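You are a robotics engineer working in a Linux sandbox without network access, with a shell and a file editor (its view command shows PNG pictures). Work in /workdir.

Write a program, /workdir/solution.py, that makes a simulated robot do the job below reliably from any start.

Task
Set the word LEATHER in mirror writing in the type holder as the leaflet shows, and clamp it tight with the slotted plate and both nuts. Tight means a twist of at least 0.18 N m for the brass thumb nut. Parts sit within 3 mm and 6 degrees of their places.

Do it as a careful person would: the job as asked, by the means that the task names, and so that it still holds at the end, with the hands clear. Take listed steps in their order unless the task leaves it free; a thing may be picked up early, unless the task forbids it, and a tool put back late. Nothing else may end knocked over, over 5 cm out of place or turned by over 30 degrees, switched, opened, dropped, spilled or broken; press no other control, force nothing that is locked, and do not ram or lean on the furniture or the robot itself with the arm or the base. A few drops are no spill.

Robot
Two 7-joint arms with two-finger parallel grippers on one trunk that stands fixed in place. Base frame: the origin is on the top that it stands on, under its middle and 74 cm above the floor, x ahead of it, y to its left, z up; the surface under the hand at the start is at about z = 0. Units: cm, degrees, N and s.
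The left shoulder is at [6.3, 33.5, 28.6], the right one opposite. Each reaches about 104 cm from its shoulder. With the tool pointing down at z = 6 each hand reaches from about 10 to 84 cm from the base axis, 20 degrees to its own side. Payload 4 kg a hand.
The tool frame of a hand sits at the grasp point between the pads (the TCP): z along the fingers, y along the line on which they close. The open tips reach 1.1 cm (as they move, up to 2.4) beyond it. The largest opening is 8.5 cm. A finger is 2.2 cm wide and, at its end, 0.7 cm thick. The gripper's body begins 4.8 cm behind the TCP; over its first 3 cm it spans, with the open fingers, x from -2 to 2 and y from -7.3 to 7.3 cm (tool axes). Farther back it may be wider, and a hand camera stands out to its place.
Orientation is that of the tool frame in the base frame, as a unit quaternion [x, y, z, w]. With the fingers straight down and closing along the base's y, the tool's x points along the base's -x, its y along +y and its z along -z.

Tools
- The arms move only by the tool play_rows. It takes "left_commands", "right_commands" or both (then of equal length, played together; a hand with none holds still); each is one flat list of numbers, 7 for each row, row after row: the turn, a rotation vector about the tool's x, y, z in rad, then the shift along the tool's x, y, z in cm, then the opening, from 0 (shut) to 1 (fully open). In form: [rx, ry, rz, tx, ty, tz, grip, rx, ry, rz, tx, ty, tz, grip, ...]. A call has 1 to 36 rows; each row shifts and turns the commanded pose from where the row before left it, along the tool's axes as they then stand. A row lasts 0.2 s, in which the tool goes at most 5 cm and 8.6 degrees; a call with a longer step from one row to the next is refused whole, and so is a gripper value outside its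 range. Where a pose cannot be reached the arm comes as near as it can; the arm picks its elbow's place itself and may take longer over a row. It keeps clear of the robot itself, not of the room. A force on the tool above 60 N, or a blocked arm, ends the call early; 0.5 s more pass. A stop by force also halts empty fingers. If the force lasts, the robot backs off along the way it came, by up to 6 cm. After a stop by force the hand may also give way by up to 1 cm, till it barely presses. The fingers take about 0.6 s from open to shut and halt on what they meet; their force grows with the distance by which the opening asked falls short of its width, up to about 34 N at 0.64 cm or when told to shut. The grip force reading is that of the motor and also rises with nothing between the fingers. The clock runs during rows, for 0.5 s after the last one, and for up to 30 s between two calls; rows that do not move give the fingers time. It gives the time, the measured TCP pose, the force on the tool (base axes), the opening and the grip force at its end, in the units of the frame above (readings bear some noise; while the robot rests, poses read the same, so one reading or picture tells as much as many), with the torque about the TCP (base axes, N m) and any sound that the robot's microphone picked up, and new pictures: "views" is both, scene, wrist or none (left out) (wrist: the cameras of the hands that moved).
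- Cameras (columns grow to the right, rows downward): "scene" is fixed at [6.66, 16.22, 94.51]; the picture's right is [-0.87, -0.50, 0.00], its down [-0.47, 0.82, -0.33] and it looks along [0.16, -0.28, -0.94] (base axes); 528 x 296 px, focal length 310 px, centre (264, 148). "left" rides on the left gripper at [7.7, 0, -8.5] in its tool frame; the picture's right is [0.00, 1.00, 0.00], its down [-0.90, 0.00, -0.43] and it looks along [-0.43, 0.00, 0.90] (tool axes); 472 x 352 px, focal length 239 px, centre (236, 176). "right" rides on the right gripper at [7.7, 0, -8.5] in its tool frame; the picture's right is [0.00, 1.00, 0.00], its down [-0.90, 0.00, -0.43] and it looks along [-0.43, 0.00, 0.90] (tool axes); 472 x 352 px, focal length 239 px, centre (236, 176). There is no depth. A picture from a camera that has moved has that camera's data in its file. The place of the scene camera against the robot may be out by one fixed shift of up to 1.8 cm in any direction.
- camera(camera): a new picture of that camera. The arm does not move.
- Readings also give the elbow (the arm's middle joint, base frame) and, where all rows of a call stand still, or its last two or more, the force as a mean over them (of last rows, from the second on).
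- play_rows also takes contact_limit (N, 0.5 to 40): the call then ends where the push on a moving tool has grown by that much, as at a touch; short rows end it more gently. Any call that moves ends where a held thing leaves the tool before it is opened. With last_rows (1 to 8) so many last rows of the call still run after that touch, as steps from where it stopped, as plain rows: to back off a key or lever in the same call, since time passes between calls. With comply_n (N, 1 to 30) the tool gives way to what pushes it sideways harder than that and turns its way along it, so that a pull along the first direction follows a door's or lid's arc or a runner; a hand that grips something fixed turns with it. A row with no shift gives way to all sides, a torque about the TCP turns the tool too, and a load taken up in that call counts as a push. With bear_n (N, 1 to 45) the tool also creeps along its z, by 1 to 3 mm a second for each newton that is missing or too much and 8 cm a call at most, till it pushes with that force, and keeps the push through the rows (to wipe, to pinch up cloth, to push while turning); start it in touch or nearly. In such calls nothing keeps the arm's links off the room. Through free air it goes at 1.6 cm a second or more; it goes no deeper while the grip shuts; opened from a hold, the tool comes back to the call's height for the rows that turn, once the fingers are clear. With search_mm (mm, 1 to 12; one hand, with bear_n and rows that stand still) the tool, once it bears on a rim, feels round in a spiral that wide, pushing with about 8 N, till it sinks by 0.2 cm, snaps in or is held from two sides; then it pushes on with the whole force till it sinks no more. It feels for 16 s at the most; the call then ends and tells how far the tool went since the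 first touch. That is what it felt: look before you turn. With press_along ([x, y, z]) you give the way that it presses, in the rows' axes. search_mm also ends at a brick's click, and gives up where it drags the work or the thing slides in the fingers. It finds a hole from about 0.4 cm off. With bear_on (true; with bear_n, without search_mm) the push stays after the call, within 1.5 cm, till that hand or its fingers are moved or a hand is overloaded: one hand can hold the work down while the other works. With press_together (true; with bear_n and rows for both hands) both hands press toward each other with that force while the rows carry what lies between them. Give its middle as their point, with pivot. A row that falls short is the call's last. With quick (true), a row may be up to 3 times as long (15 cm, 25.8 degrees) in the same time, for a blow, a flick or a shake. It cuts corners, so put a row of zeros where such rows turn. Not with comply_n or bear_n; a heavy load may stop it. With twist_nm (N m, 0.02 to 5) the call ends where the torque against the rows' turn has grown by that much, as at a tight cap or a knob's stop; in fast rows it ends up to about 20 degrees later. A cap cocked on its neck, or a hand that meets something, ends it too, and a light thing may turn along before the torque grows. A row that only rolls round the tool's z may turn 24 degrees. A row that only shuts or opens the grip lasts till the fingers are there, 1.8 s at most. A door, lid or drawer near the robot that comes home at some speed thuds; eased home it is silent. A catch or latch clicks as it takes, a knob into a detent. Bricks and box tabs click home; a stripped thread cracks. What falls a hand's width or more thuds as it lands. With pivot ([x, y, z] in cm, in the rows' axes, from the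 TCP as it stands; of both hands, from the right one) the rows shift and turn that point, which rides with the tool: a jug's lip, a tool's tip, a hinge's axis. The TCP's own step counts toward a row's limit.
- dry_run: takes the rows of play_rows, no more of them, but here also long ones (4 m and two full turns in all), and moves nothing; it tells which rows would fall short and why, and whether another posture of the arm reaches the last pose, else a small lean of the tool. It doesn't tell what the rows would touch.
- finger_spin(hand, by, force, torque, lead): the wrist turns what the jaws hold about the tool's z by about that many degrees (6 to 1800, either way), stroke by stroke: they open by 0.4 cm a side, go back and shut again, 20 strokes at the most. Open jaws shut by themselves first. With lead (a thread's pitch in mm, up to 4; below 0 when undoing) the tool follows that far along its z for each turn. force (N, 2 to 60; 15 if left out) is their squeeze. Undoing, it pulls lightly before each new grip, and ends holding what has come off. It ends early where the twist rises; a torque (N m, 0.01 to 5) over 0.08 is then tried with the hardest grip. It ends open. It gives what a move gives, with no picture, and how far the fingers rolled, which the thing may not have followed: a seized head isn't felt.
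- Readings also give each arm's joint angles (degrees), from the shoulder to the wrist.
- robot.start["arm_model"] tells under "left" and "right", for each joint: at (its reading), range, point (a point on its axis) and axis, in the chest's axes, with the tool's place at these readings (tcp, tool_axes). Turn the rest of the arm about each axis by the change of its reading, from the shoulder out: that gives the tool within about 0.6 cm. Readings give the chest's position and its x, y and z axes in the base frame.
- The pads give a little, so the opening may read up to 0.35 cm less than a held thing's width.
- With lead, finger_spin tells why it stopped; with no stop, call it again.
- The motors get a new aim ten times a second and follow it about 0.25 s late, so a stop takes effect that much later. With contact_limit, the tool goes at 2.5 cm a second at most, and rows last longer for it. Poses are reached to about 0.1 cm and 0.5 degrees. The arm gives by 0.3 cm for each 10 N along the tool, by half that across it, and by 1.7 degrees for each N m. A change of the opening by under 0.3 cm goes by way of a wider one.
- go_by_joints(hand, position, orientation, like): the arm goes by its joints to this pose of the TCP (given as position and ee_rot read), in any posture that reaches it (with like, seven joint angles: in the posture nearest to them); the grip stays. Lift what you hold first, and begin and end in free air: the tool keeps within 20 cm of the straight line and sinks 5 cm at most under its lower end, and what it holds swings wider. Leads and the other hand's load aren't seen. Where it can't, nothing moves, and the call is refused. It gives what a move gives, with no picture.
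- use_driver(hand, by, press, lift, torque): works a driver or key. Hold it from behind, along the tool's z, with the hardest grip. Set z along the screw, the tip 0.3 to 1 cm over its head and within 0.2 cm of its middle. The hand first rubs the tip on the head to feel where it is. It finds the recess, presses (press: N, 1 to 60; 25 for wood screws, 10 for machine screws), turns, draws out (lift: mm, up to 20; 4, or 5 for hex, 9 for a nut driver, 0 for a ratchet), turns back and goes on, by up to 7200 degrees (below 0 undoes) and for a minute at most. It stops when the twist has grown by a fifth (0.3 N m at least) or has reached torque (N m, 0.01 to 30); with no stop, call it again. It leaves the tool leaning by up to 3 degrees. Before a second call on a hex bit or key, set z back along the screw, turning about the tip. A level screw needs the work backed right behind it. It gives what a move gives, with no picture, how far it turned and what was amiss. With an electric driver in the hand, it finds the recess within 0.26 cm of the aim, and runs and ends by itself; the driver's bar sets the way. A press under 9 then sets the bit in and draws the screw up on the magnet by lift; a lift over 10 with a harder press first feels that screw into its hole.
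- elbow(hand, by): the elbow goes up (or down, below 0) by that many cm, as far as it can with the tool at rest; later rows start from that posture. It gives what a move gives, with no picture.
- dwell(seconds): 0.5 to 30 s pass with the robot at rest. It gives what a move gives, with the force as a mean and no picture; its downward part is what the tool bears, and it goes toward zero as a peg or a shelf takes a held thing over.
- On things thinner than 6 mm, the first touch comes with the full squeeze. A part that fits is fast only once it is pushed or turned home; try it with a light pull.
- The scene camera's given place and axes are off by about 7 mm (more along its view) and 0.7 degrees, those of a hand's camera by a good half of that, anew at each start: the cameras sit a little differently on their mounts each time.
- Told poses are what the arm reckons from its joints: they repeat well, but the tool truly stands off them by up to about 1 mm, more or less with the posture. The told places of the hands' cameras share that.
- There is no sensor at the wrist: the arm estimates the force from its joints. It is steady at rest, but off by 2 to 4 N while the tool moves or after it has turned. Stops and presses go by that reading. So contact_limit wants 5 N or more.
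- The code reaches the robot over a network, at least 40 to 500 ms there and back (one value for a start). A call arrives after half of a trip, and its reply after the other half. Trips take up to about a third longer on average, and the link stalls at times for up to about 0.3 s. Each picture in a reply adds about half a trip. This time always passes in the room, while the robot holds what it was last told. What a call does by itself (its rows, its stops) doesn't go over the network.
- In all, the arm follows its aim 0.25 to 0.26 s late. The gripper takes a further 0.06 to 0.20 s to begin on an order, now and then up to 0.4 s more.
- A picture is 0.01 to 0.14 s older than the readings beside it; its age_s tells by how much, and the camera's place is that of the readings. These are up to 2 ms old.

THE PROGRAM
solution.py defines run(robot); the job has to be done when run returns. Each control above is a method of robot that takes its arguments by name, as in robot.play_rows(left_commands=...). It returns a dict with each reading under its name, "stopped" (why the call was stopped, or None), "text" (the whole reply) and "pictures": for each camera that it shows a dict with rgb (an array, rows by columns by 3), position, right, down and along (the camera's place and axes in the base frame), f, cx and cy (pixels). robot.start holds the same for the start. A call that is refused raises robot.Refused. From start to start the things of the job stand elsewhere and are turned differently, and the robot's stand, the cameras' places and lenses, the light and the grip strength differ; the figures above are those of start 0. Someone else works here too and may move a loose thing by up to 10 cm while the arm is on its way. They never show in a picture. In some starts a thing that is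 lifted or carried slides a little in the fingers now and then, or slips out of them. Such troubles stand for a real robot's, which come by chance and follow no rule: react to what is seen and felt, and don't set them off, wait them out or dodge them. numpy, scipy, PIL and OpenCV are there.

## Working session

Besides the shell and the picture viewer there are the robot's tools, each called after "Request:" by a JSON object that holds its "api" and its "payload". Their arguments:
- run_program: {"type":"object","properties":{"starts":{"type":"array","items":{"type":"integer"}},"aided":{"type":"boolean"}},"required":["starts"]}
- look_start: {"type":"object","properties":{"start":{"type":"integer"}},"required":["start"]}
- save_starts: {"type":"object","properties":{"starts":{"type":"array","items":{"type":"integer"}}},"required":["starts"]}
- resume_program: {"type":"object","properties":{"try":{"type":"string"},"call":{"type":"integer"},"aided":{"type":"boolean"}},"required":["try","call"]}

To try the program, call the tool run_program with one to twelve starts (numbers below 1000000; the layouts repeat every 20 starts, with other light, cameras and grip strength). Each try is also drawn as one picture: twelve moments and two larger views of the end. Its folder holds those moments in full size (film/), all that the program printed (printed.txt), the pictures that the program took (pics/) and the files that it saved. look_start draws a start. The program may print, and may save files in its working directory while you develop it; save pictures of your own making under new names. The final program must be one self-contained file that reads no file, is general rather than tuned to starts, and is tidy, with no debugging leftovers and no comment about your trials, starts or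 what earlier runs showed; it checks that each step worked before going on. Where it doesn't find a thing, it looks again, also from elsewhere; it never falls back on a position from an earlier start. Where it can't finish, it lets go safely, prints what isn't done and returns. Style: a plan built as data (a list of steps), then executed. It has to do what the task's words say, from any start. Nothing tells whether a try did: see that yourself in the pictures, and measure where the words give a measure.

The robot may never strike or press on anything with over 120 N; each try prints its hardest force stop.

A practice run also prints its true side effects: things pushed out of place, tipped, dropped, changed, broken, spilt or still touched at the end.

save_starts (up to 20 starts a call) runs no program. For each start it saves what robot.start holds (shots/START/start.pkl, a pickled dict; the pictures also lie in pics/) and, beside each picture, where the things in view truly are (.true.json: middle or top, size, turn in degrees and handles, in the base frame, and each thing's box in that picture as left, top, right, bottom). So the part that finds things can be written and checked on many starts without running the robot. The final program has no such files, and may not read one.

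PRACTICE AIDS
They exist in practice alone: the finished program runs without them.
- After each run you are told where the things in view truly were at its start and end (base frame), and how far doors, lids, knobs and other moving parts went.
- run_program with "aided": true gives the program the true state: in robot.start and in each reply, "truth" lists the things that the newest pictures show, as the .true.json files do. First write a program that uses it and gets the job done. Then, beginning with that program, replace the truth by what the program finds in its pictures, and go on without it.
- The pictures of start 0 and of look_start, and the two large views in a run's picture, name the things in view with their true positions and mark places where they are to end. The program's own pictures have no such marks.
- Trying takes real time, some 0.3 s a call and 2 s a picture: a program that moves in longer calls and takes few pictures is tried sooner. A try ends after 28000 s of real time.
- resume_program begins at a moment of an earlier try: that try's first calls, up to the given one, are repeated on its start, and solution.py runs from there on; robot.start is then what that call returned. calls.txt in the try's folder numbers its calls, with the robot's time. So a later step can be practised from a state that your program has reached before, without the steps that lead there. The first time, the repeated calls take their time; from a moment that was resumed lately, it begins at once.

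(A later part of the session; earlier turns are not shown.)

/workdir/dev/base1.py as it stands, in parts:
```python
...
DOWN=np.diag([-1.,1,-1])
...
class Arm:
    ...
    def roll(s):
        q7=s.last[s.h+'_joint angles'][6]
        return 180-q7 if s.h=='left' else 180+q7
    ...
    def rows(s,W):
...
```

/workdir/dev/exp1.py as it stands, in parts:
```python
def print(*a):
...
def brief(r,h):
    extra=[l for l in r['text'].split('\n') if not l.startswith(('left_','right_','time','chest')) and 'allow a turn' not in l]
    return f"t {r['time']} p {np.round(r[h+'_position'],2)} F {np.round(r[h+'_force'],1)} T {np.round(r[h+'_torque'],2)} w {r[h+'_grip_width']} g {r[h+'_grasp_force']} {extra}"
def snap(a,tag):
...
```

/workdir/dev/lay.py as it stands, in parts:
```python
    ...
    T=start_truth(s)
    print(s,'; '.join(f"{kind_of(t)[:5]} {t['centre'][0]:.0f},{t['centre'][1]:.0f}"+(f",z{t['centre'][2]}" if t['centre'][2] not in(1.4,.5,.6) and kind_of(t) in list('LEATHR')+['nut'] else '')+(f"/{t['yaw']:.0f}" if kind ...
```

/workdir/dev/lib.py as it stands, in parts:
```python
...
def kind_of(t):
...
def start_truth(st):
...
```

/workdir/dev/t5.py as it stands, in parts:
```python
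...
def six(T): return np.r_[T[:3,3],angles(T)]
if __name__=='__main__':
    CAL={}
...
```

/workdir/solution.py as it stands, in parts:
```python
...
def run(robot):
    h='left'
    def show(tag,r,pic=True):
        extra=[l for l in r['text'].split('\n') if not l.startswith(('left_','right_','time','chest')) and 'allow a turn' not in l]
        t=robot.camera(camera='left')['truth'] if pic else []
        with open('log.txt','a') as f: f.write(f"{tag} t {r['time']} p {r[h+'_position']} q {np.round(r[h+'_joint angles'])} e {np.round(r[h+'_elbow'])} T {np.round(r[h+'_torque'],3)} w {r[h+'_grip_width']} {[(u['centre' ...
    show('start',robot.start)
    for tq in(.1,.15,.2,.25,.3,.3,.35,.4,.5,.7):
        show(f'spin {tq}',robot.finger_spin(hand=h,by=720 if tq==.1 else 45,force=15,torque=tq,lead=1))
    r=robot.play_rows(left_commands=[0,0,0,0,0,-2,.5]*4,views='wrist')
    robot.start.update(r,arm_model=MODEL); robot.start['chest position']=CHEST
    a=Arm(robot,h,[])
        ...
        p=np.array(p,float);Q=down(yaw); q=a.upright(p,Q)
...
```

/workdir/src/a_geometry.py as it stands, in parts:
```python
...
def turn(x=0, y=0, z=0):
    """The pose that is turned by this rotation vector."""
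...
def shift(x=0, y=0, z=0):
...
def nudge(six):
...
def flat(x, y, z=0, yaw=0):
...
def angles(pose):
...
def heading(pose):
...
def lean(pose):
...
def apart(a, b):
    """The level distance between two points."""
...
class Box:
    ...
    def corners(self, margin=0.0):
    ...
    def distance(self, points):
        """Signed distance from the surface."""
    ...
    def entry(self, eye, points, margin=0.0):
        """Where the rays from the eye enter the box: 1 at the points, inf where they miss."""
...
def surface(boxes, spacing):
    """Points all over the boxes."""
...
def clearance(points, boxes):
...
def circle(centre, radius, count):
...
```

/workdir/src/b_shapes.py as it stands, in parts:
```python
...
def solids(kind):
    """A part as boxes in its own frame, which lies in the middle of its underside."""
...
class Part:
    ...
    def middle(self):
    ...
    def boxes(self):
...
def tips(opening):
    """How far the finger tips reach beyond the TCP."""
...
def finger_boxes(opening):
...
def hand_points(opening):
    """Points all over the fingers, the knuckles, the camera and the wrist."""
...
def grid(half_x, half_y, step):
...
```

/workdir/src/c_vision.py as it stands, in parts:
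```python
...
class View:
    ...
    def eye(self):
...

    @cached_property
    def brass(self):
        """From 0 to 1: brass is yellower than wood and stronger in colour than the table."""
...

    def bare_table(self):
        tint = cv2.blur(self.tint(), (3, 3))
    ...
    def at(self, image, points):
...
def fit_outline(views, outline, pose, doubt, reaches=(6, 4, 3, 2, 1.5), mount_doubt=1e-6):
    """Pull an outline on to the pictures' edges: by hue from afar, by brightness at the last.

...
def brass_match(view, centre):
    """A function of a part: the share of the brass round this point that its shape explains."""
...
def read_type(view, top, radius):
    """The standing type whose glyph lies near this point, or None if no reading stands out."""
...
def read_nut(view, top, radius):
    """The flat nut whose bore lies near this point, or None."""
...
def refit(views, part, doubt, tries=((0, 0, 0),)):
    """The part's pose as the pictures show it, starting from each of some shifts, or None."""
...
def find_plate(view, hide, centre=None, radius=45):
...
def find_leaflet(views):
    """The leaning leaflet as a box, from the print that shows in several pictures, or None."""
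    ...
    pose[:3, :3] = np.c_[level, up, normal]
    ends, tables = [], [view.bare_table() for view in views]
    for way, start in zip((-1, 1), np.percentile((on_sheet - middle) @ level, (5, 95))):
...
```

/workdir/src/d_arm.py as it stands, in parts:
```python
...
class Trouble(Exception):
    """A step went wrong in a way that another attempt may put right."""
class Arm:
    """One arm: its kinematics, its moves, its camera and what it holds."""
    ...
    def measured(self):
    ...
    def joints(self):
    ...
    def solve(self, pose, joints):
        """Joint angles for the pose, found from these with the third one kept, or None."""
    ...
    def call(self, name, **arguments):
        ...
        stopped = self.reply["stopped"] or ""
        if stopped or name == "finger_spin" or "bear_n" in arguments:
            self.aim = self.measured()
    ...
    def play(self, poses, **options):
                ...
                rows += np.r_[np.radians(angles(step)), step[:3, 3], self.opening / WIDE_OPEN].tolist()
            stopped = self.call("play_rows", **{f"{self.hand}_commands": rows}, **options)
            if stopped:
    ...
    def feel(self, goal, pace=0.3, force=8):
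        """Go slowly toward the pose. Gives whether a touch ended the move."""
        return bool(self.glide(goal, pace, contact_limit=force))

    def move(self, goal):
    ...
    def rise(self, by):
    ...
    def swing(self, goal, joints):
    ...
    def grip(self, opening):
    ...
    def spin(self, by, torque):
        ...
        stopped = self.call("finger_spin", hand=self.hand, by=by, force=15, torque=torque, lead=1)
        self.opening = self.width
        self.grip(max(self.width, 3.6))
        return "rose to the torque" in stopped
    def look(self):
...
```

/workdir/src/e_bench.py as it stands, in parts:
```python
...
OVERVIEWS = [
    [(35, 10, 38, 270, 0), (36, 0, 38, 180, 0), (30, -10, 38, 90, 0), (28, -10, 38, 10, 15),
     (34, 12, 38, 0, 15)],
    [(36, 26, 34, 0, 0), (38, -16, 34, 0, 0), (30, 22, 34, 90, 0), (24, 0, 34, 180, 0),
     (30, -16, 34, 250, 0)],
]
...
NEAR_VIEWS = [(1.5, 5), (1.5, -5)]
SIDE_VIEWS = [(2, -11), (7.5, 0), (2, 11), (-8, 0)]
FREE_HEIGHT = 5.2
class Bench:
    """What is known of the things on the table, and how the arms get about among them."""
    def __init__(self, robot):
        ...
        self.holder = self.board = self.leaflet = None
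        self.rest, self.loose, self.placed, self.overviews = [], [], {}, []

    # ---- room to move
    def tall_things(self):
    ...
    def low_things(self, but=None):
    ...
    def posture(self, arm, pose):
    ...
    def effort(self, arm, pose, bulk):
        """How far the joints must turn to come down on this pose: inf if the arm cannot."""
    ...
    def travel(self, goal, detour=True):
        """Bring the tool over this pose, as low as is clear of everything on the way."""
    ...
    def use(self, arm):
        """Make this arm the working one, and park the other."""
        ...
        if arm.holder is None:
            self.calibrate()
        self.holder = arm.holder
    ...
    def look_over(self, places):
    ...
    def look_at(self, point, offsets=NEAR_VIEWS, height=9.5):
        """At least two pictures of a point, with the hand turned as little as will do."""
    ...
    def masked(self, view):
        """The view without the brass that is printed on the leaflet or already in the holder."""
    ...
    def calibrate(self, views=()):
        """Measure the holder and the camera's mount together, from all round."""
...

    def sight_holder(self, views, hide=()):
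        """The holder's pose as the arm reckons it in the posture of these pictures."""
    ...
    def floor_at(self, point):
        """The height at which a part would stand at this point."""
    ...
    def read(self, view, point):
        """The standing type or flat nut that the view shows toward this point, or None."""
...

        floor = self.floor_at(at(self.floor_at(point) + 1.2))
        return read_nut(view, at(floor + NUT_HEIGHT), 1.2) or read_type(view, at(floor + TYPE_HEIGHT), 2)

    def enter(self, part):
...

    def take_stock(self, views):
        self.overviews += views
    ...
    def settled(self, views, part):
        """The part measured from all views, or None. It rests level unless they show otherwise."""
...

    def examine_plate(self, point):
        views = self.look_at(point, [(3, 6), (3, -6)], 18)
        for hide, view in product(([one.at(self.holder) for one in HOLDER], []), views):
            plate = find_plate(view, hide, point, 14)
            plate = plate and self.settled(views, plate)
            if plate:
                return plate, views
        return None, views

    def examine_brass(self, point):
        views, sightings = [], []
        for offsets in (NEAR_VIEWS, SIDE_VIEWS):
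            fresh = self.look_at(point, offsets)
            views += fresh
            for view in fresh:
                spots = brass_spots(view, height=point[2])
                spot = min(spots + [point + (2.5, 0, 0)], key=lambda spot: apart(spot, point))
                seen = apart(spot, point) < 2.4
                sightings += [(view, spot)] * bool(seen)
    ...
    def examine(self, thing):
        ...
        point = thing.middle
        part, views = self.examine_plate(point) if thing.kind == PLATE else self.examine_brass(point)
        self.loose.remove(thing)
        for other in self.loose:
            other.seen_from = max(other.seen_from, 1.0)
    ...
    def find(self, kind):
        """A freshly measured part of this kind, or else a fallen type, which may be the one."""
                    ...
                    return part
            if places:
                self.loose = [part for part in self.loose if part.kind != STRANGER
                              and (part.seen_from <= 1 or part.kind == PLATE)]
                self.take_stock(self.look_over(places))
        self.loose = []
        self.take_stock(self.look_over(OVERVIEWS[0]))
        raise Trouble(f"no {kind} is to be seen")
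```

```bash
cd /workdir && cat > src/f_grasp.py <<'E'


# ------------------------------------------------------------------- seats and grasp plans

@dataclass(frozen=True)
class Seat:
    """Where a part belongs, in the holder's frame."""
    kind: str
    x: float
    z: float

    def pose(self, yaw=0):
        return flat(self.x, 0, self.z, yaw)

    def ways_in(self, tool):
        """The like poses in which the part can be put in, with the tool here in the part's frame."""
        def suits(tool):
            if self.kind == NUT:
                return norm(tool[:2, 3]) < 0.1
            off_neighbour = self.kind == PLATE or tool[0, 3] + 1.2 < FONT[self.kind][0] / 2
            return abs(tool[1, 1]) > 0.9 and off_neighbour and tool[2, 3] < 4.2

        return [self.pose(yaw) for yaw in range(0, 360, PERIOD[self.kind])
                if lean(tool @ DOWN) < 1 and suits(turn(z=yaw) @ tool)]


def type_seats():
    """The types lie packed against the pocket's first end; the last one sits amid the play."""
    widths = np.array([FONT[letter][0] for letter in WORD])
    places = POCKET_END - np.cumsum(widths + 0.01) + widths / 2
    places[-1] = (places[-1] + widths[-1] / 2 - POCKET_END) / 2
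    return [Seat(letter, x, POCKET_FLOOR) for letter, x in zip(WORD, places)]


TYPE_SEATS = type_seats()
PLATE_SEAT = Seat(PLATE, 0, HOLDER_HEIGHT)
NUT_SEATS = [Seat(NUT, x, STUD_HEIGHT - 0.43) for x in (STUD_X, -STUD_X)]
SEATS = TYPE_SEATS + [PLATE_SEAT] + NUT_SEATS

QUARTER_TURNS = [turn(*vector) for vector in Rotation.create_group("O").as_rotvec(degrees=True)]
PAD = grid(1.05, 1.85, 0.1).reshape(-1, 3)[:, [0, 2, 1]] - (0, 0, 1.85)


@dataclass
class Grasp:
    """The tool's pose in the part's frame, the part's width there and the opening to come with."""
    tool: np.ndarray
    width: float
    opening: float
    cost: float = 0.0


def holds_across(part, frame, half, tilt):
    """Grasps on one pair of a part's faces, by depth, offset and opening; the firmest first."""
    width = round(2 * half[1], 1)
    offsets = {PLATE: (1.5,), NUT: (0.4, 0.8)}.get(part.kind, (abs(1.25 - half[0]), 0.9, 1.3))
    face = half * (0.3, 1, 1) if part.kind == NUT and not part.fallen else half
    grasps = []
    for depth, offset in product((1.6, 1.1, 0.8, 0.45), np.r_[0, offsets, np.negative(offsets)]):
        tip = shift(offset, 0, depth - half[2] - 1.1 * abs(np.sin(np.radians(tilt)))) @ turn(y=tilt)
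        area = (abs(put(tip, PAD)) < face).all(1).sum() / 100
        if depth < 2 * half[2] - 0.01 and area > 0.3:
            cost = 0.7 / area + 0.3 * abs(offset) + abs(tilt) / 60
            grasps += [Grasp(frame @ tip @ shift(z=-tips(width)), width, width + play, cost + extra)
                       for play, extra in ((1.6, 0), (0.7, 0.4))]
    return sorted(grasps, key=lambda grasp: grasp.cost)


def grasps_for(bench, part, tilts, suits=lambda tool: True):
    """For each attitude of the tool, the grasp that best keeps clear of the things round the part."""
    near = [one for one in bench.low_things(part) + MAST if one.distance(part.middle) < 12]
    body = solids(part.kind)[0]
    half = body.half[[0, 0, 2]] if part.kind == NUT else body.half
    frames = [(body.pose @ turn(z=spin) @ quarter, half @ abs(quarter[:3, :3]))
              for spin in range(0, 90, PERIOD[part.kind]) for quarter in QUARTER_TURNS]
    steepest = min(lean(part.pose @ frame @ DOWN) for frame, _ in frames)
    for (frame, sides), tilt in product(frames, tilts):
        if lean(part.pose @ frame @ DOWN) > steepest + 1 or sides[1] > 3:
            continue
        foot = part.boxes()[1:] if part.kind in FONT and abs(frame[0, 1]) < 0.1 else []
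        best = None
        for grasp in holds_across(part, frame, sides, tilt):
            if (best and grasp.cost + 0.4 > best.cost) or not suits(grasp.tool):
                continue
            points = put(part.pose @ grasp.tool,
                         np.vstack([hand_points(grasp.opening), hand_points(grasp.width)]))
            room = clearance(points, near + foot) if points[:, 2].min() > 0.03 else 0
            grasp.cost += 0.2 / np.clip(room, 0.01, 0.5)
            if room > 0.08 and (not best or grasp.cost < best.cost):
                best = grasp
        if best:
            yield best


def free_spots(bench, part):
    """Bare places on the table that both arms reach; roomy ones near the part first."""
    spots = put(bench.holder, grid(26, 16, 2).reshape(-1, 3))
    patches = spots[:, None] + grid(2, 2, 1).reshape(-1, 3)
    bare = np.max([view.at(view.bare_table, patches) for view in bench.overviews], axis=0).mean(1)
    room = np.min([one.distance(spots) for one in bench.low_things(part)]
                  + [one.distance(spots) - 4 for one in bench.tall_things()], axis=0)
    reach = np.array([norm((spots - arm.foot)[:, :2], axis=1) for arm in (bench.arm, bench.idle)])
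    good = (room > 3.5) & (reach.min(0) > 32) & (reach.max(0) < 68)
    cost = norm((spots - part.middle)[:, :2], axis=1) - 5 * np.minimum(room, 7) - 100 * bare
    return spots[good][np.argsort(cost[good])][:36:3]


def standing_place(bench, arm, part, grasp, attitude):
    """A pose on the bare table at which the arm can leave the part in this attitude, or None."""
    bulk, low = hand_points(grasp.opening), bench.low_things(part)
    lying = Part(part.kind, attitude)
    attitude = shift(*-lying.middle[:2], -lying.corners()[:, 2].min()) @ attitude
    if lean(attitude @ grasp.tool @ DOWN) > 62 or put(attitude @ grasp.tool, bulk)[:, 2].min() < 0.03:
        return None
    across = grasp.tool @ turn(z=90)
    unturned = heading(part.pose @ across) - heading(attitude @ across)
    for spot, yaw in product(free_spots(bench, part), sorted(range(-180, 180, 30), key=abs)):
        pose = flat(*spot[:2], 0, unturned + yaw) @ attitude
        points = np.vstack([put(pose @ grasp.tool, bulk), put(pose, surface(solids(part.kind), 1.5))])
        if clearance(points, low) > 0.8 and bench.effort(arm, pose @ grasp.tool, bulk) < np.inf:
            return pose
    return None


def way_in(bench, arm, seat, grasp):
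    """Of the seat's like poses, the one that twists this arm least, or None."""
    postures = [(bench.posture(arm, bench.holder @ pose @ grasp.tool), pose)
                for pose in seat.ways_in(grasp.tool)]
    postures = [(abs(joints[6]), pose) for joints, pose in postures if joints is not None]
    return min(postures, key=itemgetter(0))[1] if postures else None


def plan_move(bench, part, seat):
    """(arm, grasp, goal, direct): into the seat, or else to where the part can be taken better."""
    options = []
    if part.kind == seat.kind and lean(part.pose) < (25 if part.kind == PLATE else 1):
        options += [(grasp.cost, grasp, None) for grasp in grasps_for(bench, part, [0], seat.ways_in)]
    attitudes = [(1.5, turn())]
    if part.fallen:
        attitudes += [(1.5, DOWN)] if part.kind == NUT else [(5, turn(y=90)), (5, turn(y=-90))]
        attitudes += [(8, part.pose)]
    for grasp in grasps_for(bench, part, (0, 35, -35, 55, -55) if part.fallen else (0, 20, -20)):
        options += [(grasp.cost + extra, grasp, attitude) for extra, attitude in attitudes]
    options = [(cost + change, arm, grasp, attitude) for cost, grasp, attitude in options
               for change, arm in ((0, bench.arm), (0.8, bench.idle))]
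    for _, arm, grasp, attitude in sorted(options, key=itemgetter(0)):
        if bench.effort(arm, part.pose @ grasp.tool, hand_points(grasp.opening)) < np.inf:
            direct = attitude is None
            goal = (way_in(bench, arm, seat, grasp) if direct
                    else standing_place(bench, arm, part, grasp, attitude))
            if goal is not None:
                return arm, grasp, goal, direct
    raise Trouble(f"there is no way to take hold of the {part.kind}")
E
cat > src/g_job.py <<'E'


# ------------------------------------------------------------------------- handling parts

TORQUE = 0.28
LEVEL = (0.3, 0.3, 0.01, 0.01, 0.01)
AROUND = [(0, 0, 0)] + list(circle((0, 0, 0), 0.3, 6)[:, :3])


def pick(bench, part, grasp):
    """Take hold of the part, after a last look from just above it."""
    arm, tool = bench.arm, part.pose @ grasp.tool
    arm.grip(grasp.opening)
    bench.travel(tool)
    over = part.corners()[:, 2].max() + 1 - put(tool, hand_points(grasp.opening))[:, 2].min()
    arm.move(shift(z=max(over, 2.5)) @ tool)
    view = bench.masked(arm.look())
    if part.fallen:
        pose = part.pose if brass_match(view, part.middle)(part) > 0.2 else None
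    else:
        pose = refit([view], part, (*LEVEL, 2), AROUND)
    if pose is None or apart(pose[:3, 3], part.pose[:3, 3]) > 0.6:
        raise Trouble(f"the {part.kind} is no longer where it was")
    part.pose, tool = pose, pose @ grasp.tool
    if arm.feel(tool) and arm.aim[2, 3] > tool[2, 3] + 0.25:
        raise Trouble(f"the fingers met something beside the {part.kind}")
    arm.grip(0)
    if abs(arm.width - grasp.width) > (0.65 if part.fallen else 0.3):
        raise Trouble(f"the fingers did not close on the {part.kind}")
    bench.loose.remove(part)
    arm.load = Part(part.kind, inv(grasp.tool))


def sight_load(arm, view, doubt):
    """Measure anew where the held part sits in the fingers. Gives how far that is from before."""
    pose = refit([view], Part(arm.load.kind, view.tool @ arm.load.pose), doubt, AROUND)
    if pose is None:
        return np.inf
    before, arm.load.pose = arm.load.pose, inv(view.tool) @ pose
    return norm((arm.load.pose - before)[:3, 3])


def lift(arm):
    if arm.feel(shift(z=2) @ arm.aim, 0.5, 15):
        arm.grip(arm.width + 0.8)
        raise Trouble("the part does not come free")


def lower_over(bench, tool):
    """Carry the held part to just above everything on the table, over this pose of the tool."""
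    bench.travel(tool)
    bench.arm.move(shift(z=FREE_HEIGHT - put(tool, bench.arm.bulk())[:, 2].min()) @ tool)


def let_go(arm):
    arm.grip(arm.width + 0.8)
    arm.rise(3.5)


def set_down(bench, pose):
    """Leave the held part on the table at this pose."""
    arm = bench.arm
    kind, tool = arm.load.kind, pose @ inv(arm.load.pose)
    lower_over(bench, tool)
    if not arm.feel(shift(z=1) @ tool, 0.5):
        arm.feel(shift(z=-0.3) @ tool, 0.15, 6)
    bench.loose.append(Part(kind, pose, 1.0))
    let_go(arm)


def put_aside(bench):
    arm = bench.arm
    part, tool = Part(arm.load.kind, arm.aim @ arm.load.pose), inv(arm.load.pose)
    pose = standing_place(bench, arm, part, Grasp(tool, arm.width, arm.width + 0.8), turn())
    set_down(bench, bench.taken_from if pose is None or part.kind == PLATE else pose)


def insert(bench, seat, goal):
    """Aim the held part at its seat by sight, and feel it in."""
    arm = bench.arm
    aside = shift(-0.3 if seat.kind in FONT else 0)
    lower_over(bench, bench.holder @ aside @ goal @ inv(arm.load.pose))
    view = arm.look()
    if seat.kind == PLATE:
        slid = sight_load(arm, view, (0.5, 0.1, 0.2, 0.05, 3, 1)) > 2
    else:
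        slid = sight_load(arm, view, (*LEVEL, 0.01)) > 0.1
    if slid:
        raise Trouble(f"the {seat.kind} has slid in the fingers")
    holder = bench.sight_holder([view], [one.at(view.tool) for one in arm.load.boxes()])
    tool, beside = (holder @ way @ goal @ inv(arm.load.pose) for way in (shift(), aside))
    high = 2.5 if seat.kind == PLATE else 0.9
    touched = arm.feel(shift(z=high + 0.1) @ beside, 0.4) or arm.feel(shift(z=high) @ tool, 0.4)
    if not touched:
        arm.feel(shift(z=-0.3) @ tool, 0.15, 6)
    if arm.measured()[2, 3] > tool[2, 3] + 0.25:
        arm.play([arm.aim] * 2, bear_n=8, search_mm=3)
    if arm.measured()[2, 3] > tool[2, 3] + 0.25:
        raise Trouble(f"the {seat.kind} does not go in")
    bench.loose.append(Part(seat.kind, holder @ goal, 1.0))
    if seat.kind == NUT:
        arm.spin(720, TORQUE)
    let_go(arm)


def look_at_seat(bench, seat, ahead=0):
    point = put(bench.holder, (seat.x + ahead, 0, seat.z + 0.5))
    return bench.look_at(point, PLATE_VIEWS, 16) if seat.kind == PLATE else bench.look_at(point)


def in_seat(bench, seat, views):
    """The part that the views show rightly in this seat, in the holder's frame, or None."""
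    holder = bench.sight_holder(views)
    part = bench.settled(views, Part(seat.kind, holder @ seat.pose()))
    if part is None:
        return None
    pose = inv(holder) @ part.pose
    square = lean(pose) < 1 and (seat.kind == NUT or abs(heading(pose)) < 6)
    near = apart(pose[:3, 3], (seat.x, 0)) < 0.28 and pose[2, 3] < seat.z + 0.3
    return Part(seat.kind, pose) if square and near else None


# -------------------------------------------------------------------------------- the job

def park_arms(bench):
    for arm in (bench.arm, bench.idle):
        arm.swing(arm.park, arm.parked)


def survey(bench):
    """Find and measure the holder, then whatever stands round it."""
    views = []
    for places in OVERVIEWS:
        views += bench.look_over(places)
        bench.leaflet = find_leaflet(views)
        bench.holder = next((pose for pose in map(find_holder, views) if pose is not None), None)
        if bench.holder is not None and bench.leaflet:
            break
    if bench.holder is None:
        raise Trouble("the type holder is not to be seen")
    bench.take_stock(bench.calibrate(views))


def set_part(bench, seat):
    """Fetch a part for this seat, put it in and see that it sits there."""
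    for _ in range(5):
        part = bench.find(seat.kind)
        if part.kind != seat.kind or apart(put(inv(bench.holder), part.middle), (seat.x, 0)) > 0.4:
            seated = None
        else:
            seated = in_seat(bench, seat, bench.last_views)
        if seated:
            bench.loose.remove(part)
            bench.placed[seat] = seated
            return
        arm, grasp, goal, direct = plan_move(bench, part, seat)
        bench.use(arm)
        pick(bench, part, grasp)
        bench.taken_from = part.pose
        if direct:
            sight_load(arm, arm.look(), (*LEVEL, 0.01))
        lift(arm)
        if direct:
            insert(bench, seat, goal)
        else:
            set_down(bench, goal)
    raise Trouble(f"the {seat.kind} is still not in its place")


def tighten(bench, seat):
    """Turn the nut until it takes the torque, and takes it again without turning."""
    grasp = Grasp(shift(z=tips(2.5) - 0.1) @ DOWN, 2.5, 3.8)
    ways = [(arm, way_in(bench, arm, seat, grasp)) for arm in (bench.arm, bench.idle)]
    arm, goal = next(((arm, goal) for arm, goal in ways if goal is not None), (None, None))
    if arm is None:
        raise Trouble("neither arm reaches the nut")
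    bench.use(arm)
    for _ in range(6):
        arm.grip(grasp.opening)
        lower_over(bench, bench.holder @ goal @ grasp.tool)
        if arm.feel(bench.sight_holder([arm.look()]) @ goal @ grasp.tool):
            raise Trouble("the fingers do not get round the nut")
        tight = arm.spin(900, TORQUE) and arm.rolled < 25
        arm.rise(3.5)
        if tight:
            return
    raise Trouble("the nut does not take the torque")


def check_word(bench):
    for index, seat in enumerate(TYPE_SEATS):
        if index % 4 == 0:
            views = look_at_seat(bench, seat, -1.8)
        if not in_seat(bench, seat, views):
            if PLATE_SEAT not in bench.placed and not in_seat(bench, seat, look_at_seat(bench, seat)):
                bench.placed.pop(seat, None)
                set_part(bench, seat)
            raise Trouble(f"the {seat.kind} did not sit right")


def check_clamp(bench):
    for seat in NUT_SEATS:
        nut = in_seat(bench, seat, look_at_seat(bench, seat))
        if not nut or nut.pose[2, 3] > HOLDER_HEIGHT + PLATE_HEIGHT + 0.3:
            raise Trouble("a nut is not down on the plate")


def withdraw(bench):
    bench.travel(bench.arm.park)


PLAN = [
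    ("raise both arms", park_arms, ()),
    ("survey the table", survey, ()),
    *[(f"set the {seat.kind} type", set_part, (seat,)) for seat in TYPE_SEATS],
    ("proofread the word", check_word, ()),
    ("lay on the slotted plate", set_part, (PLATE_SEAT,)),
    ("start the right nut", set_part, (NUT_SEATS[0],)),
    ("start the left nut", set_part, (NUT_SEATS[1],)),
    ("tighten the left nut", tighten, (NUT_SEATS[1],)),
    ("tighten the right nut", tighten, (NUT_SEATS[0],)),
    ("try the left nut again", tighten, (NUT_SEATS[1],)),
    ("see that both nuts are down", check_clamp, ()),
    ("proofread the clamped word", check_word, ()),
]
ATTEMPTS = 6


def recover(bench):
    """Leave the working hand empty and slack."""
    if bench.arm.load:
        put_aside(bench)
    elif bench.arm.opening == 0:
        let_go(bench.arm)


def carry_out(bench, name, action, arguments):
    """Try a step until it has worked. Gives whether it has."""
    for _ in range(ATTEMPTS):
        try:
            recover(bench)
            action(bench, *arguments)
            return True
        except (Trouble, bench.robot.Refused, np.linalg.LinAlgError, cv2.error) as trouble:
            print(f"Trying to {name}: {trouble}")
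    return False


def run(robot):
    bench, undone = Bench(robot), list(PLAN)
    while undone and carry_out(bench, *undone[0]):
        undone.pop(0)
    carry_out(bench, "take the hands clear", withdraw, ())
    print("Not done: " + "; ".join(step[0] for step in undone) if undone else "LEATHER is set and clamped.")
E
python - <<'E'
p='/workdir/src/e_bench.py'; s=open(p).read()
s=s.replace('SIDE_VIEWS = [','PLATE_VIEWS = [(3, 6), (3, -6)]\nSIDE_VIEWS = [').replace('[(3, 6), (3, -6)], 18)','PLATE_VIEWS, 16)')
s=s.replace('''        self.rest, self.loose, self.placed, self.overviews = [], [], {}, []
''','''        self.rest, self.loose, self.placed = [], [], {}
        self.overviews, self.last_views, self.taken_from = [], [], None
''')
s=s.replace('''        floor = self.floor_at(at(self.floor_at(point) + 1.2))
        return read_nut(view, at(floor + NUT_HEIGHT), 1.2) or read_type(view, at(floor + TYPE_HEIGHT), 2)
''','''        floor = self.floor_at(at(self.floor_at(point) + 1))
        x, y, _ = at(floor + 0.8)
        return (read_nut(view, np.r_[x, y, floor + NUT_HEIGHT], 1.2)
                or read_type(view, np.r_[x, y, floor + TYPE_HEIGHT], 1.4))
''')
s=s.replace('''        self.loose.remove(thing)
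''','''        self.loose = [other for other in self.loose if other is not thing
                      and (other.kind != SPOT or apart(other.middle, point) > 4)]
        self.last_views = views
''')
s=s.replace('''            if places:
                self.loose = [part for part in self.loose if part.kind != STRANGER
                              and (part.seen_from <= 1 or part.kind == PLATE)]
                self.take_stock(self.look_over(places))
        self.loose = []
        self.take_stock(self.look_over(OVERVIEWS[0]))
''','''            if places:
                self.loose = self.loose if places is OVERVIEWS[0] else []
                self.take_stock(self.look_over(places))
''')
s=s.replace('''    def examine_brass(self, point):
        views, sightings = [], []''','''    def examine_brass(self, thing):
        point, views, sightings = thing.middle, [], []''')
s=s.replace('''            views += fresh
''','''            views += fresh
            part = fresh and thing.seen_from <= 1 and not thing.fallen and self.settled(fresh, thing)
            if part and apart(part.middle, point) < 0.4 and self.floor_at(point):
                return part, views
''')
s=s.replace('''    def examine_plate(self, point):
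        views = self.look_at(point, PLATE_VIEWS, 16)
        for hide, view in product(([one.at(self.holder) for one in HOLDER], []), views):
            plate = find_plate(view, hide, point, 14)
            plate = plate and self.settled(views, plate)
            if plate:
                return plate, views
        return None, views
''','''    def examine_plate(self, thing):
        views = self.look_at(thing.middle, PLATE_VIEWS, 16)
        plate = views and self.settled(views, thing)
        for hide, view in product(([one.at(self.holder) for one in HOLDER], []), views):
            if not plate:
                guess = find_plate(view, hide, thing.middle, 14)
                plate = guess and self.settled(views, guess)
        return plate, views
''')
s=s.replace("self.examine_plate(point) if thing.kind == PLATE else self.examine_brass(point)","self.examine_plate(thing) if thing.kind == PLATE else self.examine_brass(thing)")
open(p,'w').write(s)
p='/workdir/src/d_arm.py'; s=open(p).read()
s=s.replace('''        self.opening = self.width
''','''        self.opening, self.rolled = self.width, abs(self.reply.get("fingers rolled", by))
''')
open(p,'w').write(s)
p='/workdir/src/c_vision.py'; s=open(p).read()
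s=s.replace("    def bare_table","    @cached_property\n    def bare_table").replace("bare_table()","bare_table").replace("def bare_table:","def bare_table(self):")
open(p,'w').write(s)
E
cat > src/z_log.py <<'E'


# ---- development wrapper
import pickle, time, traceback
np.set_printoptions(precision=2, suppress=True, linewidth=220)
_LOG = {'file': 'log.txt', 'calls': [], 'robot': None, 'depth': 0}
def _log(*a):
    with open(_LOG['file'], 'a') as f: f.write(f"{len(_LOG['calls']):3d} " + ' ' * _LOG['depth'] + ' '.join(map(_fmt, a)) + '\n')
def _fmt(x):
    if isinstance(x, np.ndarray) and x.shape == (4, 4):
        t = lean(x @ DOWN) if x[2, 2] < -.3 else lean(x)
        return f"<{x[0,3]:.2f} {x[1,3]:.2f} {x[2,3]:.2f} y{heading(x):.1f}" + (f" t{t:.1f}" if t > .05 else '') + ('v>' if x[2, 2] < -.3 else '>')
    if isinstance(x, Part): return {SPOT: '?', STRANGER: '!'}.get(x.kind, x.kind) + _fmt(x.pose)
    if isinstance(x, Box): return 'Box' + _fmt(x.pose) + str(x.half)
    if isinstance(x, Grasp): return f"Grasp({_fmt(x.tool)} w{x.width} o{x.opening:.1f} c{x.cost:.2f})"
    if isinstance(x, Arm): return x.hand
    if isinstance(x, View): return f"V{getattr(x, 'n', '')}"
    if isinstance(x, Seat): return f"Seat({x.kind} {x.x:.2f})"
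    if isinstance(x, Bench): return ''
    if isinstance(x, (list, tuple)): return '[' + ' '.join(map(_fmt, x)) + ']'
    if isinstance(x, float): return f"{x:.2f}"
    return str(x)
def _traced(f, name, entry=False):
    def g(*a, **k):
        if entry: _log('>', name, *a)
        _LOG['depth'] += 1; t = time.process_time()
        try: r = f(*a, **k)
        except Trouble as e:
            if not hasattr(e, 'told'): e.told = 1; _log('TROUBLE', name, e)
            raise
        finally: _LOG['depth'] -= 1
        if not entry: _log(name, *a, '->', r, f"({time.process_time() - t:.1f}s)")
        return r
    return g
for _n in 'find_holder find_leaflet find_board fit_fallen plan_move in_seat'.split(): globals()[_n] = _traced(globals()[_n], _n)
for _n in 'pick insert set_down'.split(): globals()[_n] = _traced(globals()[_n], _n, True)
for _n in 'examine settled'.split(): setattr(Bench, _n, _traced(getattr(Bench, _n), _n))
def _wrap(owner, name, after):
    f = owner[name] if isinstance(owner, dict) else getattr(owner, name)
    def g(*a, **k):
        r = f(*a, **k); after(r, *a); return r
    owner.__setitem__(name, g) if isinstance(owner, dict) else setattr(owner, name, g)
_wrap(Bench, 'take_stock', lambda r, b, *a: _log('stock', b.loose))
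_wrap(Bench, 'calibrate', lambda r, b, *a: _log('calibrated', b.arm, b.holder, b.arm.camera.mount[:3, 3], angles(b.arm.camera.mount)))
_wrap(Bench, 'sight_holder', lambda r, b, v, *a: _log('holder', v, r))
_wrap(Arm, 'look', lambda r, a: setattr(r, 'n', len(_LOG['calls']) - 1))
_wrap(globals(), 'sight_load', lambda r, a, v, d: _log('load', v, a.load, 'at', v.tool @ a.load.pose, 'moved', r))
_carry_out = carry_out
def carry_out(bench, name, *a):
    _LOG['bench'] = bench; _log('STEP', name, 't', bench.arm.reply['time'])
    return _carry_out(bench, name, *a)
class _Spy:
    def __init__(s, robot): s.robot, s.start, s.Refused = robot, robot.start, robot.Refused
    def __getattr__(s, name):
        def call(**k):
            try: r = getattr(s.robot, name)(**k)
            except s.robot.Refused as e:
                _log('REFUSED', name, k, e); _LOG['calls'].append((name, k, str(e))); raise
            h = k.get('hand') or ('left' if 'left_commands' in k else 'right')
            if r.get('stopped') or name == 'finger_spin' or 'bear_n' in k:
                _log(name, {a: b for a, b in k.items() if 'commands' not in a}, np.array(r[h + '_position']), np.array(r[h + '_force']), r[h + '_grip_width'],
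                     [l[:90] for l in r['text'].split('\n') if not l.startswith(('left_', 'right_', 'time', 'chest')) and 'allow a turn' not in l])
            if r.get('truth') and r.get('pictures') and h + '_position' in r:
                near = [f"{t['name'].replace('letter ', '')[:5]}{t['centre']}{t['yaw']}/{t['tilt']}" for t in r['truth'] if apart(t['centre'], r[h + '_position']) < 2]
                if near: _log('   truth', *near)
            _LOG['calls'].append((name, k, r))
            return r
        return call
_run = run
def run(robot):
    try: _run(_Spy(robot))
    except Exception: _log(traceback.format_exc()); raise
    finally:
        b = _LOG.get('bench'); _log('END t', b.arm.reply['time'], 'cpu', time.process_time())
        if _LOG['file'] == 'log.txt':
            pickle.dump((robot.start, _LOG['calls'], {a.hand: (a.camera.mount, a.camera.table_hue, a.holder) for a in (b.arm, b.idle)}), open('calls.pkl', 'wb'))
E
cat > dev/fake.py <<'E'
"""Kinematic stand-in for the robot, to shake out logic errors."""
import os; os.environ['OMP_NUM_THREADS']=os.environ['OPENBLAS_NUM_THREADS']='1'
import lib
from lib import *
cv2.setNumThreads(1)
exec(compile(open('/workdir/src/z_log.py').read(),'/workdir/src/z_log.py','exec'),lib.__dict__)
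def world(st):
    T=start_truth(st)
    for f in glob.glob(f'/workdir/runs/007_start{20+st%20}/shots.pkl'):
        for s in pickle.load(open(f,'rb')): T+=[t for t in s['truth'] if all(apart(t['centre'],u['centre'])>1 for u in T)]
    parts=[];W={}
    for t in T:
        k=kind_of(t); c=np.array(t['centre'],float); W[k]=t
        if k in FONT or k in('nut','plate'):
            if k=='plate': c[2]=1.65
            if k=='nut': c[2]=.55
            parts.append(Part(k,flat(*c,t['yaw'])@turn(y=t['tilt'])@shift(z=-{'nut':.55,'plate':.25}.get(k,1.4))))
    bx,by=W['type board']['centre'][:2]
    H=flat(round((bx-11.5)/5)*5,round((by+.5)/5)*5-.5,0,-90); B=BOARD.at(flat(bx,by,0,W['type board']['yaw']))
    L=box(21.3,(0,30),(-.3,0)).at(flat(*W['leaflet']['centre'][:2],0,W['leaflet']['yaw'])@shift(y=-9)@turn(x=60))
    R=[b.at(flat(*W['plate']['centre'][:2],0,W['plate']['yaw'])) for b in PLATE_REST]
    return parts,H,B,L,R
class Fake:
    class Refused(Exception): pass
    def __init__(s,st,events=()):
        s.start=pickle.load(open(f'/workdir/shots/{st%20}/start.pkl','rb')); s.parts,s.H,s.B,s.L,s.R=world(st); s.rng=np.random.default_rng(st); s.t=0; s.events=list(events); s.grabs=0
        s.k={h:Arm(s,h) for h in('left','right')}; s.pose={h:a.measured() for h,a in s.k.items()}; s.q={h:a.joints for h,a in s.k.items()}; s.w={h:8.5 for h in s.k}; s.held={h:None for h in s.k}
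        s.mount={h:nudge(s.rng.normal(0,.25,6)) for h in s.k}; s.turned={}
        s.tex=cv2.resize((s.rng.random((40,56))>.3).astype(np.float32),(430,300),interpolation=cv2.INTER_CUBIC)
    def fixed(s): return [b.at(s.H) for b in HOLDER+[RED_BAR]]+[s.B,s.L]+s.R+MAST
    def render(s,h):
        told=s.pose[h]@CAMERA; C=told@s.mount[h]; eye=C[:3,3]; u,v=np.meshgrid(np.arange(472)-235.5,np.arange(352)-175.5); D=np.dstack([u/239,v/239,u*0+1])@C[:3,:3].T
        depth=np.where(D[...,2]<0,-eye[2]/np.minimum(D[...,2],-1e-6),1e6); im=np.zeros(D.shape)+(185,178,155)
        steel,wood,brass=(105,108,115),(165,115,65),(190,140,35)
        hb=[box(10.5,2.4,(0,1.6)),HOLDER[1]]+[b for k in(-1,1) for b in(box((5.14*k,10.5*k),2.4,(0,2.23)),box(10.5,(1.24*k,2.4*k),(0,2.23)))]+[Box(b.pose,b.half*(.6,.6,1)) for b in STUDS]
        items=[(b.at(s.H),steel,None) for b in hb]+[(RED_BAR.at(s.H),(160,55,55),None),(s.B,wood,None),(s.L,(220,220,215),'leaf')]+[(b,wood,None) for b in s.R]+[(b,(50,50,55),None) for b in MAST[:-1]+[b.at(s.pose[h]) for b in finger_boxes(s.w[h])]]
        items+=[(b,(190,195,205) if p.kind=='plate' else brass,p) for p in s.parts for b in p.boxes()]
        for b,col,p in items:
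            loc=put(inv(C),b.corners())
            if loc[:,2].max()<.5: continue
            if loc[:,2].min()<.5: x0,y0,x1,y1=0,0,472,352
            else: px=loc[:,:2]/loc[:,2:]*239+(236,176); x0,y0=np.clip(px.min(0)-1,0,999).astype(int); x1,y1=np.clip(px.max(0)+2,0,999).astype(int)
            d=D[y0:y1,x0:x1]
            if not d.size: continue
            t=b.entry(eye,eye+d); m=(t<depth[y0:y1,x0:x1])&(t>0); P=eye+d[m]*t[m][:,None]; l=put(inv(b.pose),P); ax=(abs(l)-b.half).argmax(1); c=np.outer(.7+.3*abs(b.pose[2,ax])+.08*abs(b.pose[0,ax]),col)
            if p=='leaf': c*=.3+.7*s.tex[np.clip((l[:,1]+15)*10,0,299).astype(int),np.clip((l[:,0]+21.3)*10,0,429).astype(int)][:,None]
            elif p:
                l=put(inv(p.pose),P)
                if p.kind=='plate':
                    ok=~(((abs(l[:,:2])<SLOT).all(1))|(np.hypot(abs(l[:,0])-8.6,l[:,1])<.37)); c=c[ok]; m[m]=ok
                elif p.kind=='nut': c[norm(l[:,:2],axis=1)<.315]=(40,30,10)
                else: top=l[:,2]>2.699; c[top]=(40,38,35)+ink(p.kind,l[top],.03)[:,None]*(175,150,85)
            im[y0:y1,x0:x1][m]=c; depth[y0:y1,x0:x1][m]=t[m]
        im=np.clip(cv2.GaussianBlur(im,(0,0),.6)+s.rng.normal(0,1.2,im.shape),0,255).astype(np.uint8)
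        return dict(rgb=im,position=told[:3,3],right=told[:3,0],down=told[:3,1],along=told[:3,2],f=239.,cx=236,cy=176)
    def reply(s,stopped=None,view=None,**k):
        r=dict(stopped=stopped,text=str(stopped),time=round(s.t),pictures={view:s.render(view)} if view else {},**k)
        for h in s.k: r.update({h+'_position':s.pose[h][:3,3],h+'_ee_rot':Rotation.from_matrix(s.pose[h][:3,:3]).as_quat(),h+'_grip_width':s.w[h],h+'_joint angles':s.q[h],h+'_force':np.zeros(3)})
        return r
    def put(s,h,pose):
        s.pose[h]=pose
        if s.held[h]: s.held[h][0].pose=pose@s.held[h][1]
    def scatter(s,p,att):
        while True:
            q=Part(p.kind,turn(z=s.rng.uniform(0,360))@att); q.pose=shift(*p.middle[:2]+s.rng.uniform(-7,7,2),-q.corners()[:,2].min())@q.pose
            if clearance(surface(q.boxes(),.5),s.fixed()+[b for o in s.parts if o is not p for b in o.boxes()])>.1: p.pose=q.pose; lib._log('EVENT',p); return
    def go_by_joints(s,hand,position,orientation,like):
        h=hand; s.t+=1+abs(np.array(like)-s.q[h]).max()/20; s.q[h]=np.array(like); s.put(h,nudge(np.r_[position,Rotation.from_quat(orientation).as_rotvec(degrees=True)]))
        if s.held[h] and ('drop',s.grabs) in s.events:
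            p=s.held[h][0]; s.held[h]=None; s.w[h]=0; s.scatter(p,[turn(y=90),turn(x=98),turn(y=180),turn()][s.rng.integers(3) if p.kind in FONT else 3 if p.kind=='plate' else 0]); return s.reply('the held thing left the tool')
        if ('move',s.grabs) in s.events and not s.held[h]:
            for p in s.parts:
                if apart(p.middle,position)<2 and p.pose[2,3]<1: s.scatter(p,turn()); s.events.remove(('move',s.grabs)); break
        return s.reply()
    def play_rows(s,left_commands=None,right_commands=None,views=None,**k):
        h='left' if left_commands else 'right'; rows=np.reshape(left_commands or right_commands,(-1,7))
        if len(rows)>36 or norm(rows[:,:3],axis=1).max()>.15 or norm(rows[:,3:6],axis=1).max()>5 or rows[:,6].max()>1: raise s.Refused('long')
        s.t+=.5
        for row in rows:
            s.t+=.2; old=s.pose[h]; s.put(h,old@nudge(np.r_[row[3:6],np.degrees(row[:3])])); w=row[6]*8.5
            if w>0: s.held[h]=None; s.w[h]=w
            elif not s.held[h] and s.w[h]>0:
                was,s.w[h]=s.w[h],0
                for p in s.parts:
                    l=put(inv(s.pose[h]),surface(p.boxes(),.15)); l=l[(abs(l[:,0])<1.1)&(abs(l[:,1])<was/2)&(l[:,2]<2.4)]
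                    if len(l): s.w[h]=np.ptp(l[:,1]); s.held[h]=p,shift(y=-(l[:,1].max()+l[:,1].min())/2)@inv(s.pose[h])@p.pose; s.grabs+=1; s.put(h,s.pose[h]); break
            if norm(row[:6])>1e-6:
                q=s.k[h].solve(s.pose[h],s.q[h]); s.q[h]=s.q[h] if q is None else q
                pts=put(s.pose[h],hand_points(round(s.w[h],1))); p=s.held[h] and s.held[h][0]
                hit=min(clearance(pts,s.fixed()+[b for o in s.parts if o is not p for b in o.boxes()]),pts[:,2].min())<-.05
                if hit: lib._log('HAND HIT',s.pose[h])
                if p: hit|=p.corners()[:,2].min()<-.05+({'nut':3.37,'plate':2.23}.get(p.kind,1.6) if HOLDER[0].at(s.H).distance(np.r_[p.middle[:2],1])<0 else 0) and s.pose[h][2,3]<old[2,3]
                if hit and 'contact_limit' in k: s.put(h,old); return s.reply('the force on the tool changed')
        return s.reply(view=h if views else None)
    def finger_spin(s,hand,by,**k):
        p=min(s.parts,key=lambda p:apart(p.middle,s.pose[hand][:3,3])); s.held[hand]=None; s.w[hand]=3.7; a=s.turned.get(p,0); d=min(by,2250-a); s.turned[p]=a+d; p.pose[2,3]=3.37-(a+d)/3600; s.t+=d/14
        return s.reply('the twist at the wrist rose to the torque asked for' if d<by else None,**{'fingers rolled':d})
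if __name__=='__main__':
    for st in eval(sys.argv[1]):
        f=Fake(st,eval(sys.argv[2]) if len(sys.argv)>2 else ()); lib._LOG.update(file=f'/tmp/fake{st}.txt',calls=[]); open(lib._LOG['file'],'w'); t=time.time()
        print('==',st)
        try: lib.run(f)
        except Exception: import traceback; traceback.print_exc(limit=-4)
        print('sim',round(f.t),'real',round(time.time()-t),'calls',len(lib._LOG['calls']),'pics',sum(bool(c[2]['pictures']) for c in lib._LOG['calls']),'grabs',f.grabs,'hits',open(lib._LOG['file']).read().count('HAND HIT'),flush=True)
E
timeout 550 python dev/fake.py [0]; cut -c1-200 /tmp/fake0.txt | head -50
```

```text
== 0
Trying to lay on the slotted plate: the fingers did not close on the plate
Trying to lay on the slotted plate: the fingers did not close on the plate
Trying to lay on the slotted plate: there is no way to take hold of the plate
Trying to lay on the slotted plate: there is no way to take hold of the plate
Trying to lay on the slotted plate: there is no way to take hold of the plate
Trying to lay on the slotted plate: there is no way to take hold of the plate
Not done: lay on the slotted plate; start the right nut; start the left nut; tighten the left nut; tighten the right nut; try the left nut again; see that both nuts are down; proofread the clamped word
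sim 527 real 24 calls 294 pics 88 grabs 10 hits 1
  0 STEP raise both arms t 0.00
  2 STEP survey the table t 8
 10 find_leaflet [V3 V5 V7 V9] -> Box<54.60 10.25 12.76 y-86.7 t60.1>[21.6  15.5   1.65] (0.4s)
 10 find_holder V3 -> <25.04 4.49 0.00 y-89.8> (0.8s)
 20 calibrated left <25.00 4.50 0.00 y-90.0> [ 0.03 -0.04  0.15] [-0.01 -0.14  0.09]
 20 find_board V19 [25.   4.5  0. ] -> Box<36.51 4.44 0.50 y90.0>[11.2  5.   0.5] (0.2s)
 20 stock [?<39.31 21.35 0.00 y0.0> ?<17.51 -15.50 0.00 y0.0> ?<37.20 -15.90 0.00 y0.0> ?<17.71 -22.12 0.00 y0.0> ?<22.96 -25.55 0.00 y0.0> ?<39.00 -25.54 0.00 y0.0> plate<24.99 21.50 1.37 y10.0 t0.1>
 20 STEP set the L type t 67
 24  settled  [V21 V23] nut<17.30 -15.88 0.04 y0.0> -> nut<17.30 -15.90 0.00 y-0.0> (0.0s)
 24 examine  ?<17.51 -15.50 0.00 y0.0> -> nut<17.30 -15.90 0.00 y-0.0> (0.6s)
 28  settled  [V25 V27] L<22.89 -25.58 -0.14 y-76.2 t3.6> -> L<22.90 -25.69 -0.00 y-75.6> (0.1s)
 28 examine  L<22.84 -25.42 -0.06 y-77.8 t6.7> -> L<22.90 -25.69 -0.00 y-75.6> (0.6s)
 28 plan_move  L<22.90 -25.69 -0.00 y-75.6> Seat(L 4.53) -> [left Grasp(<-0.65 0.00 3.57 y0.0v> w1.8 o3.4 c1.03) <4.53 0.00 1.60 y0.0> True] (0.0s)
 28 > pick  L<22.90 -25.69 -0.00 y-75.6> Grasp(<-0.65 0.00 3.57 y0.0v> w1.8 o3.4 c1.03)
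 35 load V34 L<0.65 -0.00 3.57 y0.0v> at <22.91 -25.73 -0.00 y-76.3> moved 0.01
 36 > insert  Seat(L 4.53) <4.53 0.00 1.60 y0.0>
 40  load V39 L<0.64 -0.00 3.57 y0.0v> at <25.01 0.27 5.20 y-90.0> moved 0.00
 40  holder [V39] <25.00 4.48 0.01 y-90.0>
 42  play_rows {'contact_limit': 6} [24.99  0.6   5.15] [0. 0. 0.] 1.81 [the force on the tool changed]
 50  settled  [V47 V49] L<25.00 -0.05 1.61 y-90.0> -> L<25.00 -0.04 1.57 y-90.6> (0.1s)
 50 examine  L<25.00 -0.05 1.61 y-90.0> -> L<25.00 -0.04 1.57 y-90.6> (0.3s)
 50  holder [V47 V49] <25.00 4.51 0.01 y-90.0>
 50  settled  [V47 V49] L<25.00 -0.02 1.61 y-90.0> -> L<25.00 -0.04 1.57 y-90.6> (0.1s)
 50 in_seat  Seat(L 4.53) [V47 V49] -> L<4.55 -0.00 1.56 y-0.6> (0.1s)
 50 STEP set the E type t 111
 54  settled  [V51 V53] E<21.92 -11.68 -0.15 y95.1 t2.7> -> E<21.90 -11.60 -0.00 y94.9> (0.1s)
 54 examine  E<21.83 -11.59 -0.05 y94.8 t1.6> -> E<21.90 -11.60 -0.00 y94.9> (0.6s)
 54 plan_move  E<21.90 -11.60 -0.00 y94.9> Seat(E 3.27) -> [left Grasp(<-0.60 0.00 3.57 y0.0v> w1.8 o3.4 c0.98) <3.27 0.00 1.60 y0.0> True] (0.1s)
 54 > pick  E<21.90 -11.60 -0.00 y94.9> Grasp(<-0.60 0.00 3.57 y0.0v> w1.8 o3.4 c0.98)
 61 load V60 E<0.59 0.00 3.58 y0.0v> at <21.90 -11.57 -0.01 y95.1> moved 0.02
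 62 > insert  Seat(E 3.27) <3.27 0.00 1.60 y0.0>
 66  load V65 E<0.58 0.00 3.58 y0.0v> at <25.01 1.53 5.19 y-90.0> moved 0.01
 66  holder [V65] <25.00 4.50 -0.00 y-90.0>
 68  play_rows {'contact_limit': 6} [25.    1.81  5.15] [0. 0. 0.] 1.80 [the force on the tool changed]
 76  settled  [V73 V75] E<25.00 1.23 1.60 y-90.0> -> E<25.00 1.24 1.54 y-90.1> (0.1s)
 76 examine  E<25.00 1.23 1.60 y-90.0> -> E<25.00 1.24 1.54 y-90.1> (0.3s)
 76  holder [V73 V75] <25.00 4.50 0.00 y-90.0>
 76  settled  [V73 V75] E<25.00 1.23 1.60 y-90.0> -> E<25.00 1.24 1.54 y-90.1> (0.1s)
 76 in_seat  Seat(E 3.27) [V73 V75] -> E<3.26 -0.00 1.53 y-0.1> (0.1s)
 76 STEP set the A type t 160
 80  settled  [V77 V79] A<29.30 -11.51 -0.14 y-95.4 t2.8> -> A<29.20 -11.50 -0.00 y-95.7> (0.1s)
 80 examine  A<29.12 -11.56 -0.07 y-94.5 t2.1> -> A<29.20 -11.50 -0.00 y-95.7> (0.4s)
 80 plan_move  A<29.20 -11.50 -0.00 y-95.7> Seat(A 1.76) -> [left Grasp(<-0.40 0.00 3.57 y180.0v> w1.8 o3.4 c0.81) <1.76 0.00 1.60 y0.0> True] (0.1s)
 80 > pick  A<29.20 -11.50 -0.00 y-95.7> Grasp(<-0.40 0.00 3.57 y180.0v> w1.8 o3.4 c0.81)
 87 load V86 A<-0.39 -0.00 3.58 y180.0v> at <29.20 -11.47 -0.02 y-95.7> moved 0.01
 88 > insert  Seat(A 1.76) <1.76 0.00 1.60 y0.0>
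 92  load V91 A<-0.40 -0.00 3.58 y180.0v> at <25.01 3.03 5.19 y-90.0> moved 0.01
 92  holder [V91] <25.00 4.51 0.00 y-90.0>
 94  play_rows {'contact_limit': 6} [25.    3.15  5.19] [0. 0. 0.] 1.82 [the force on the tool changed]
102  settled  [V99 V101] A<25.00 2.75 1.60 y-90.0> -> A<25.00 2.74 1.61 y-89.5> (0.1s)
```

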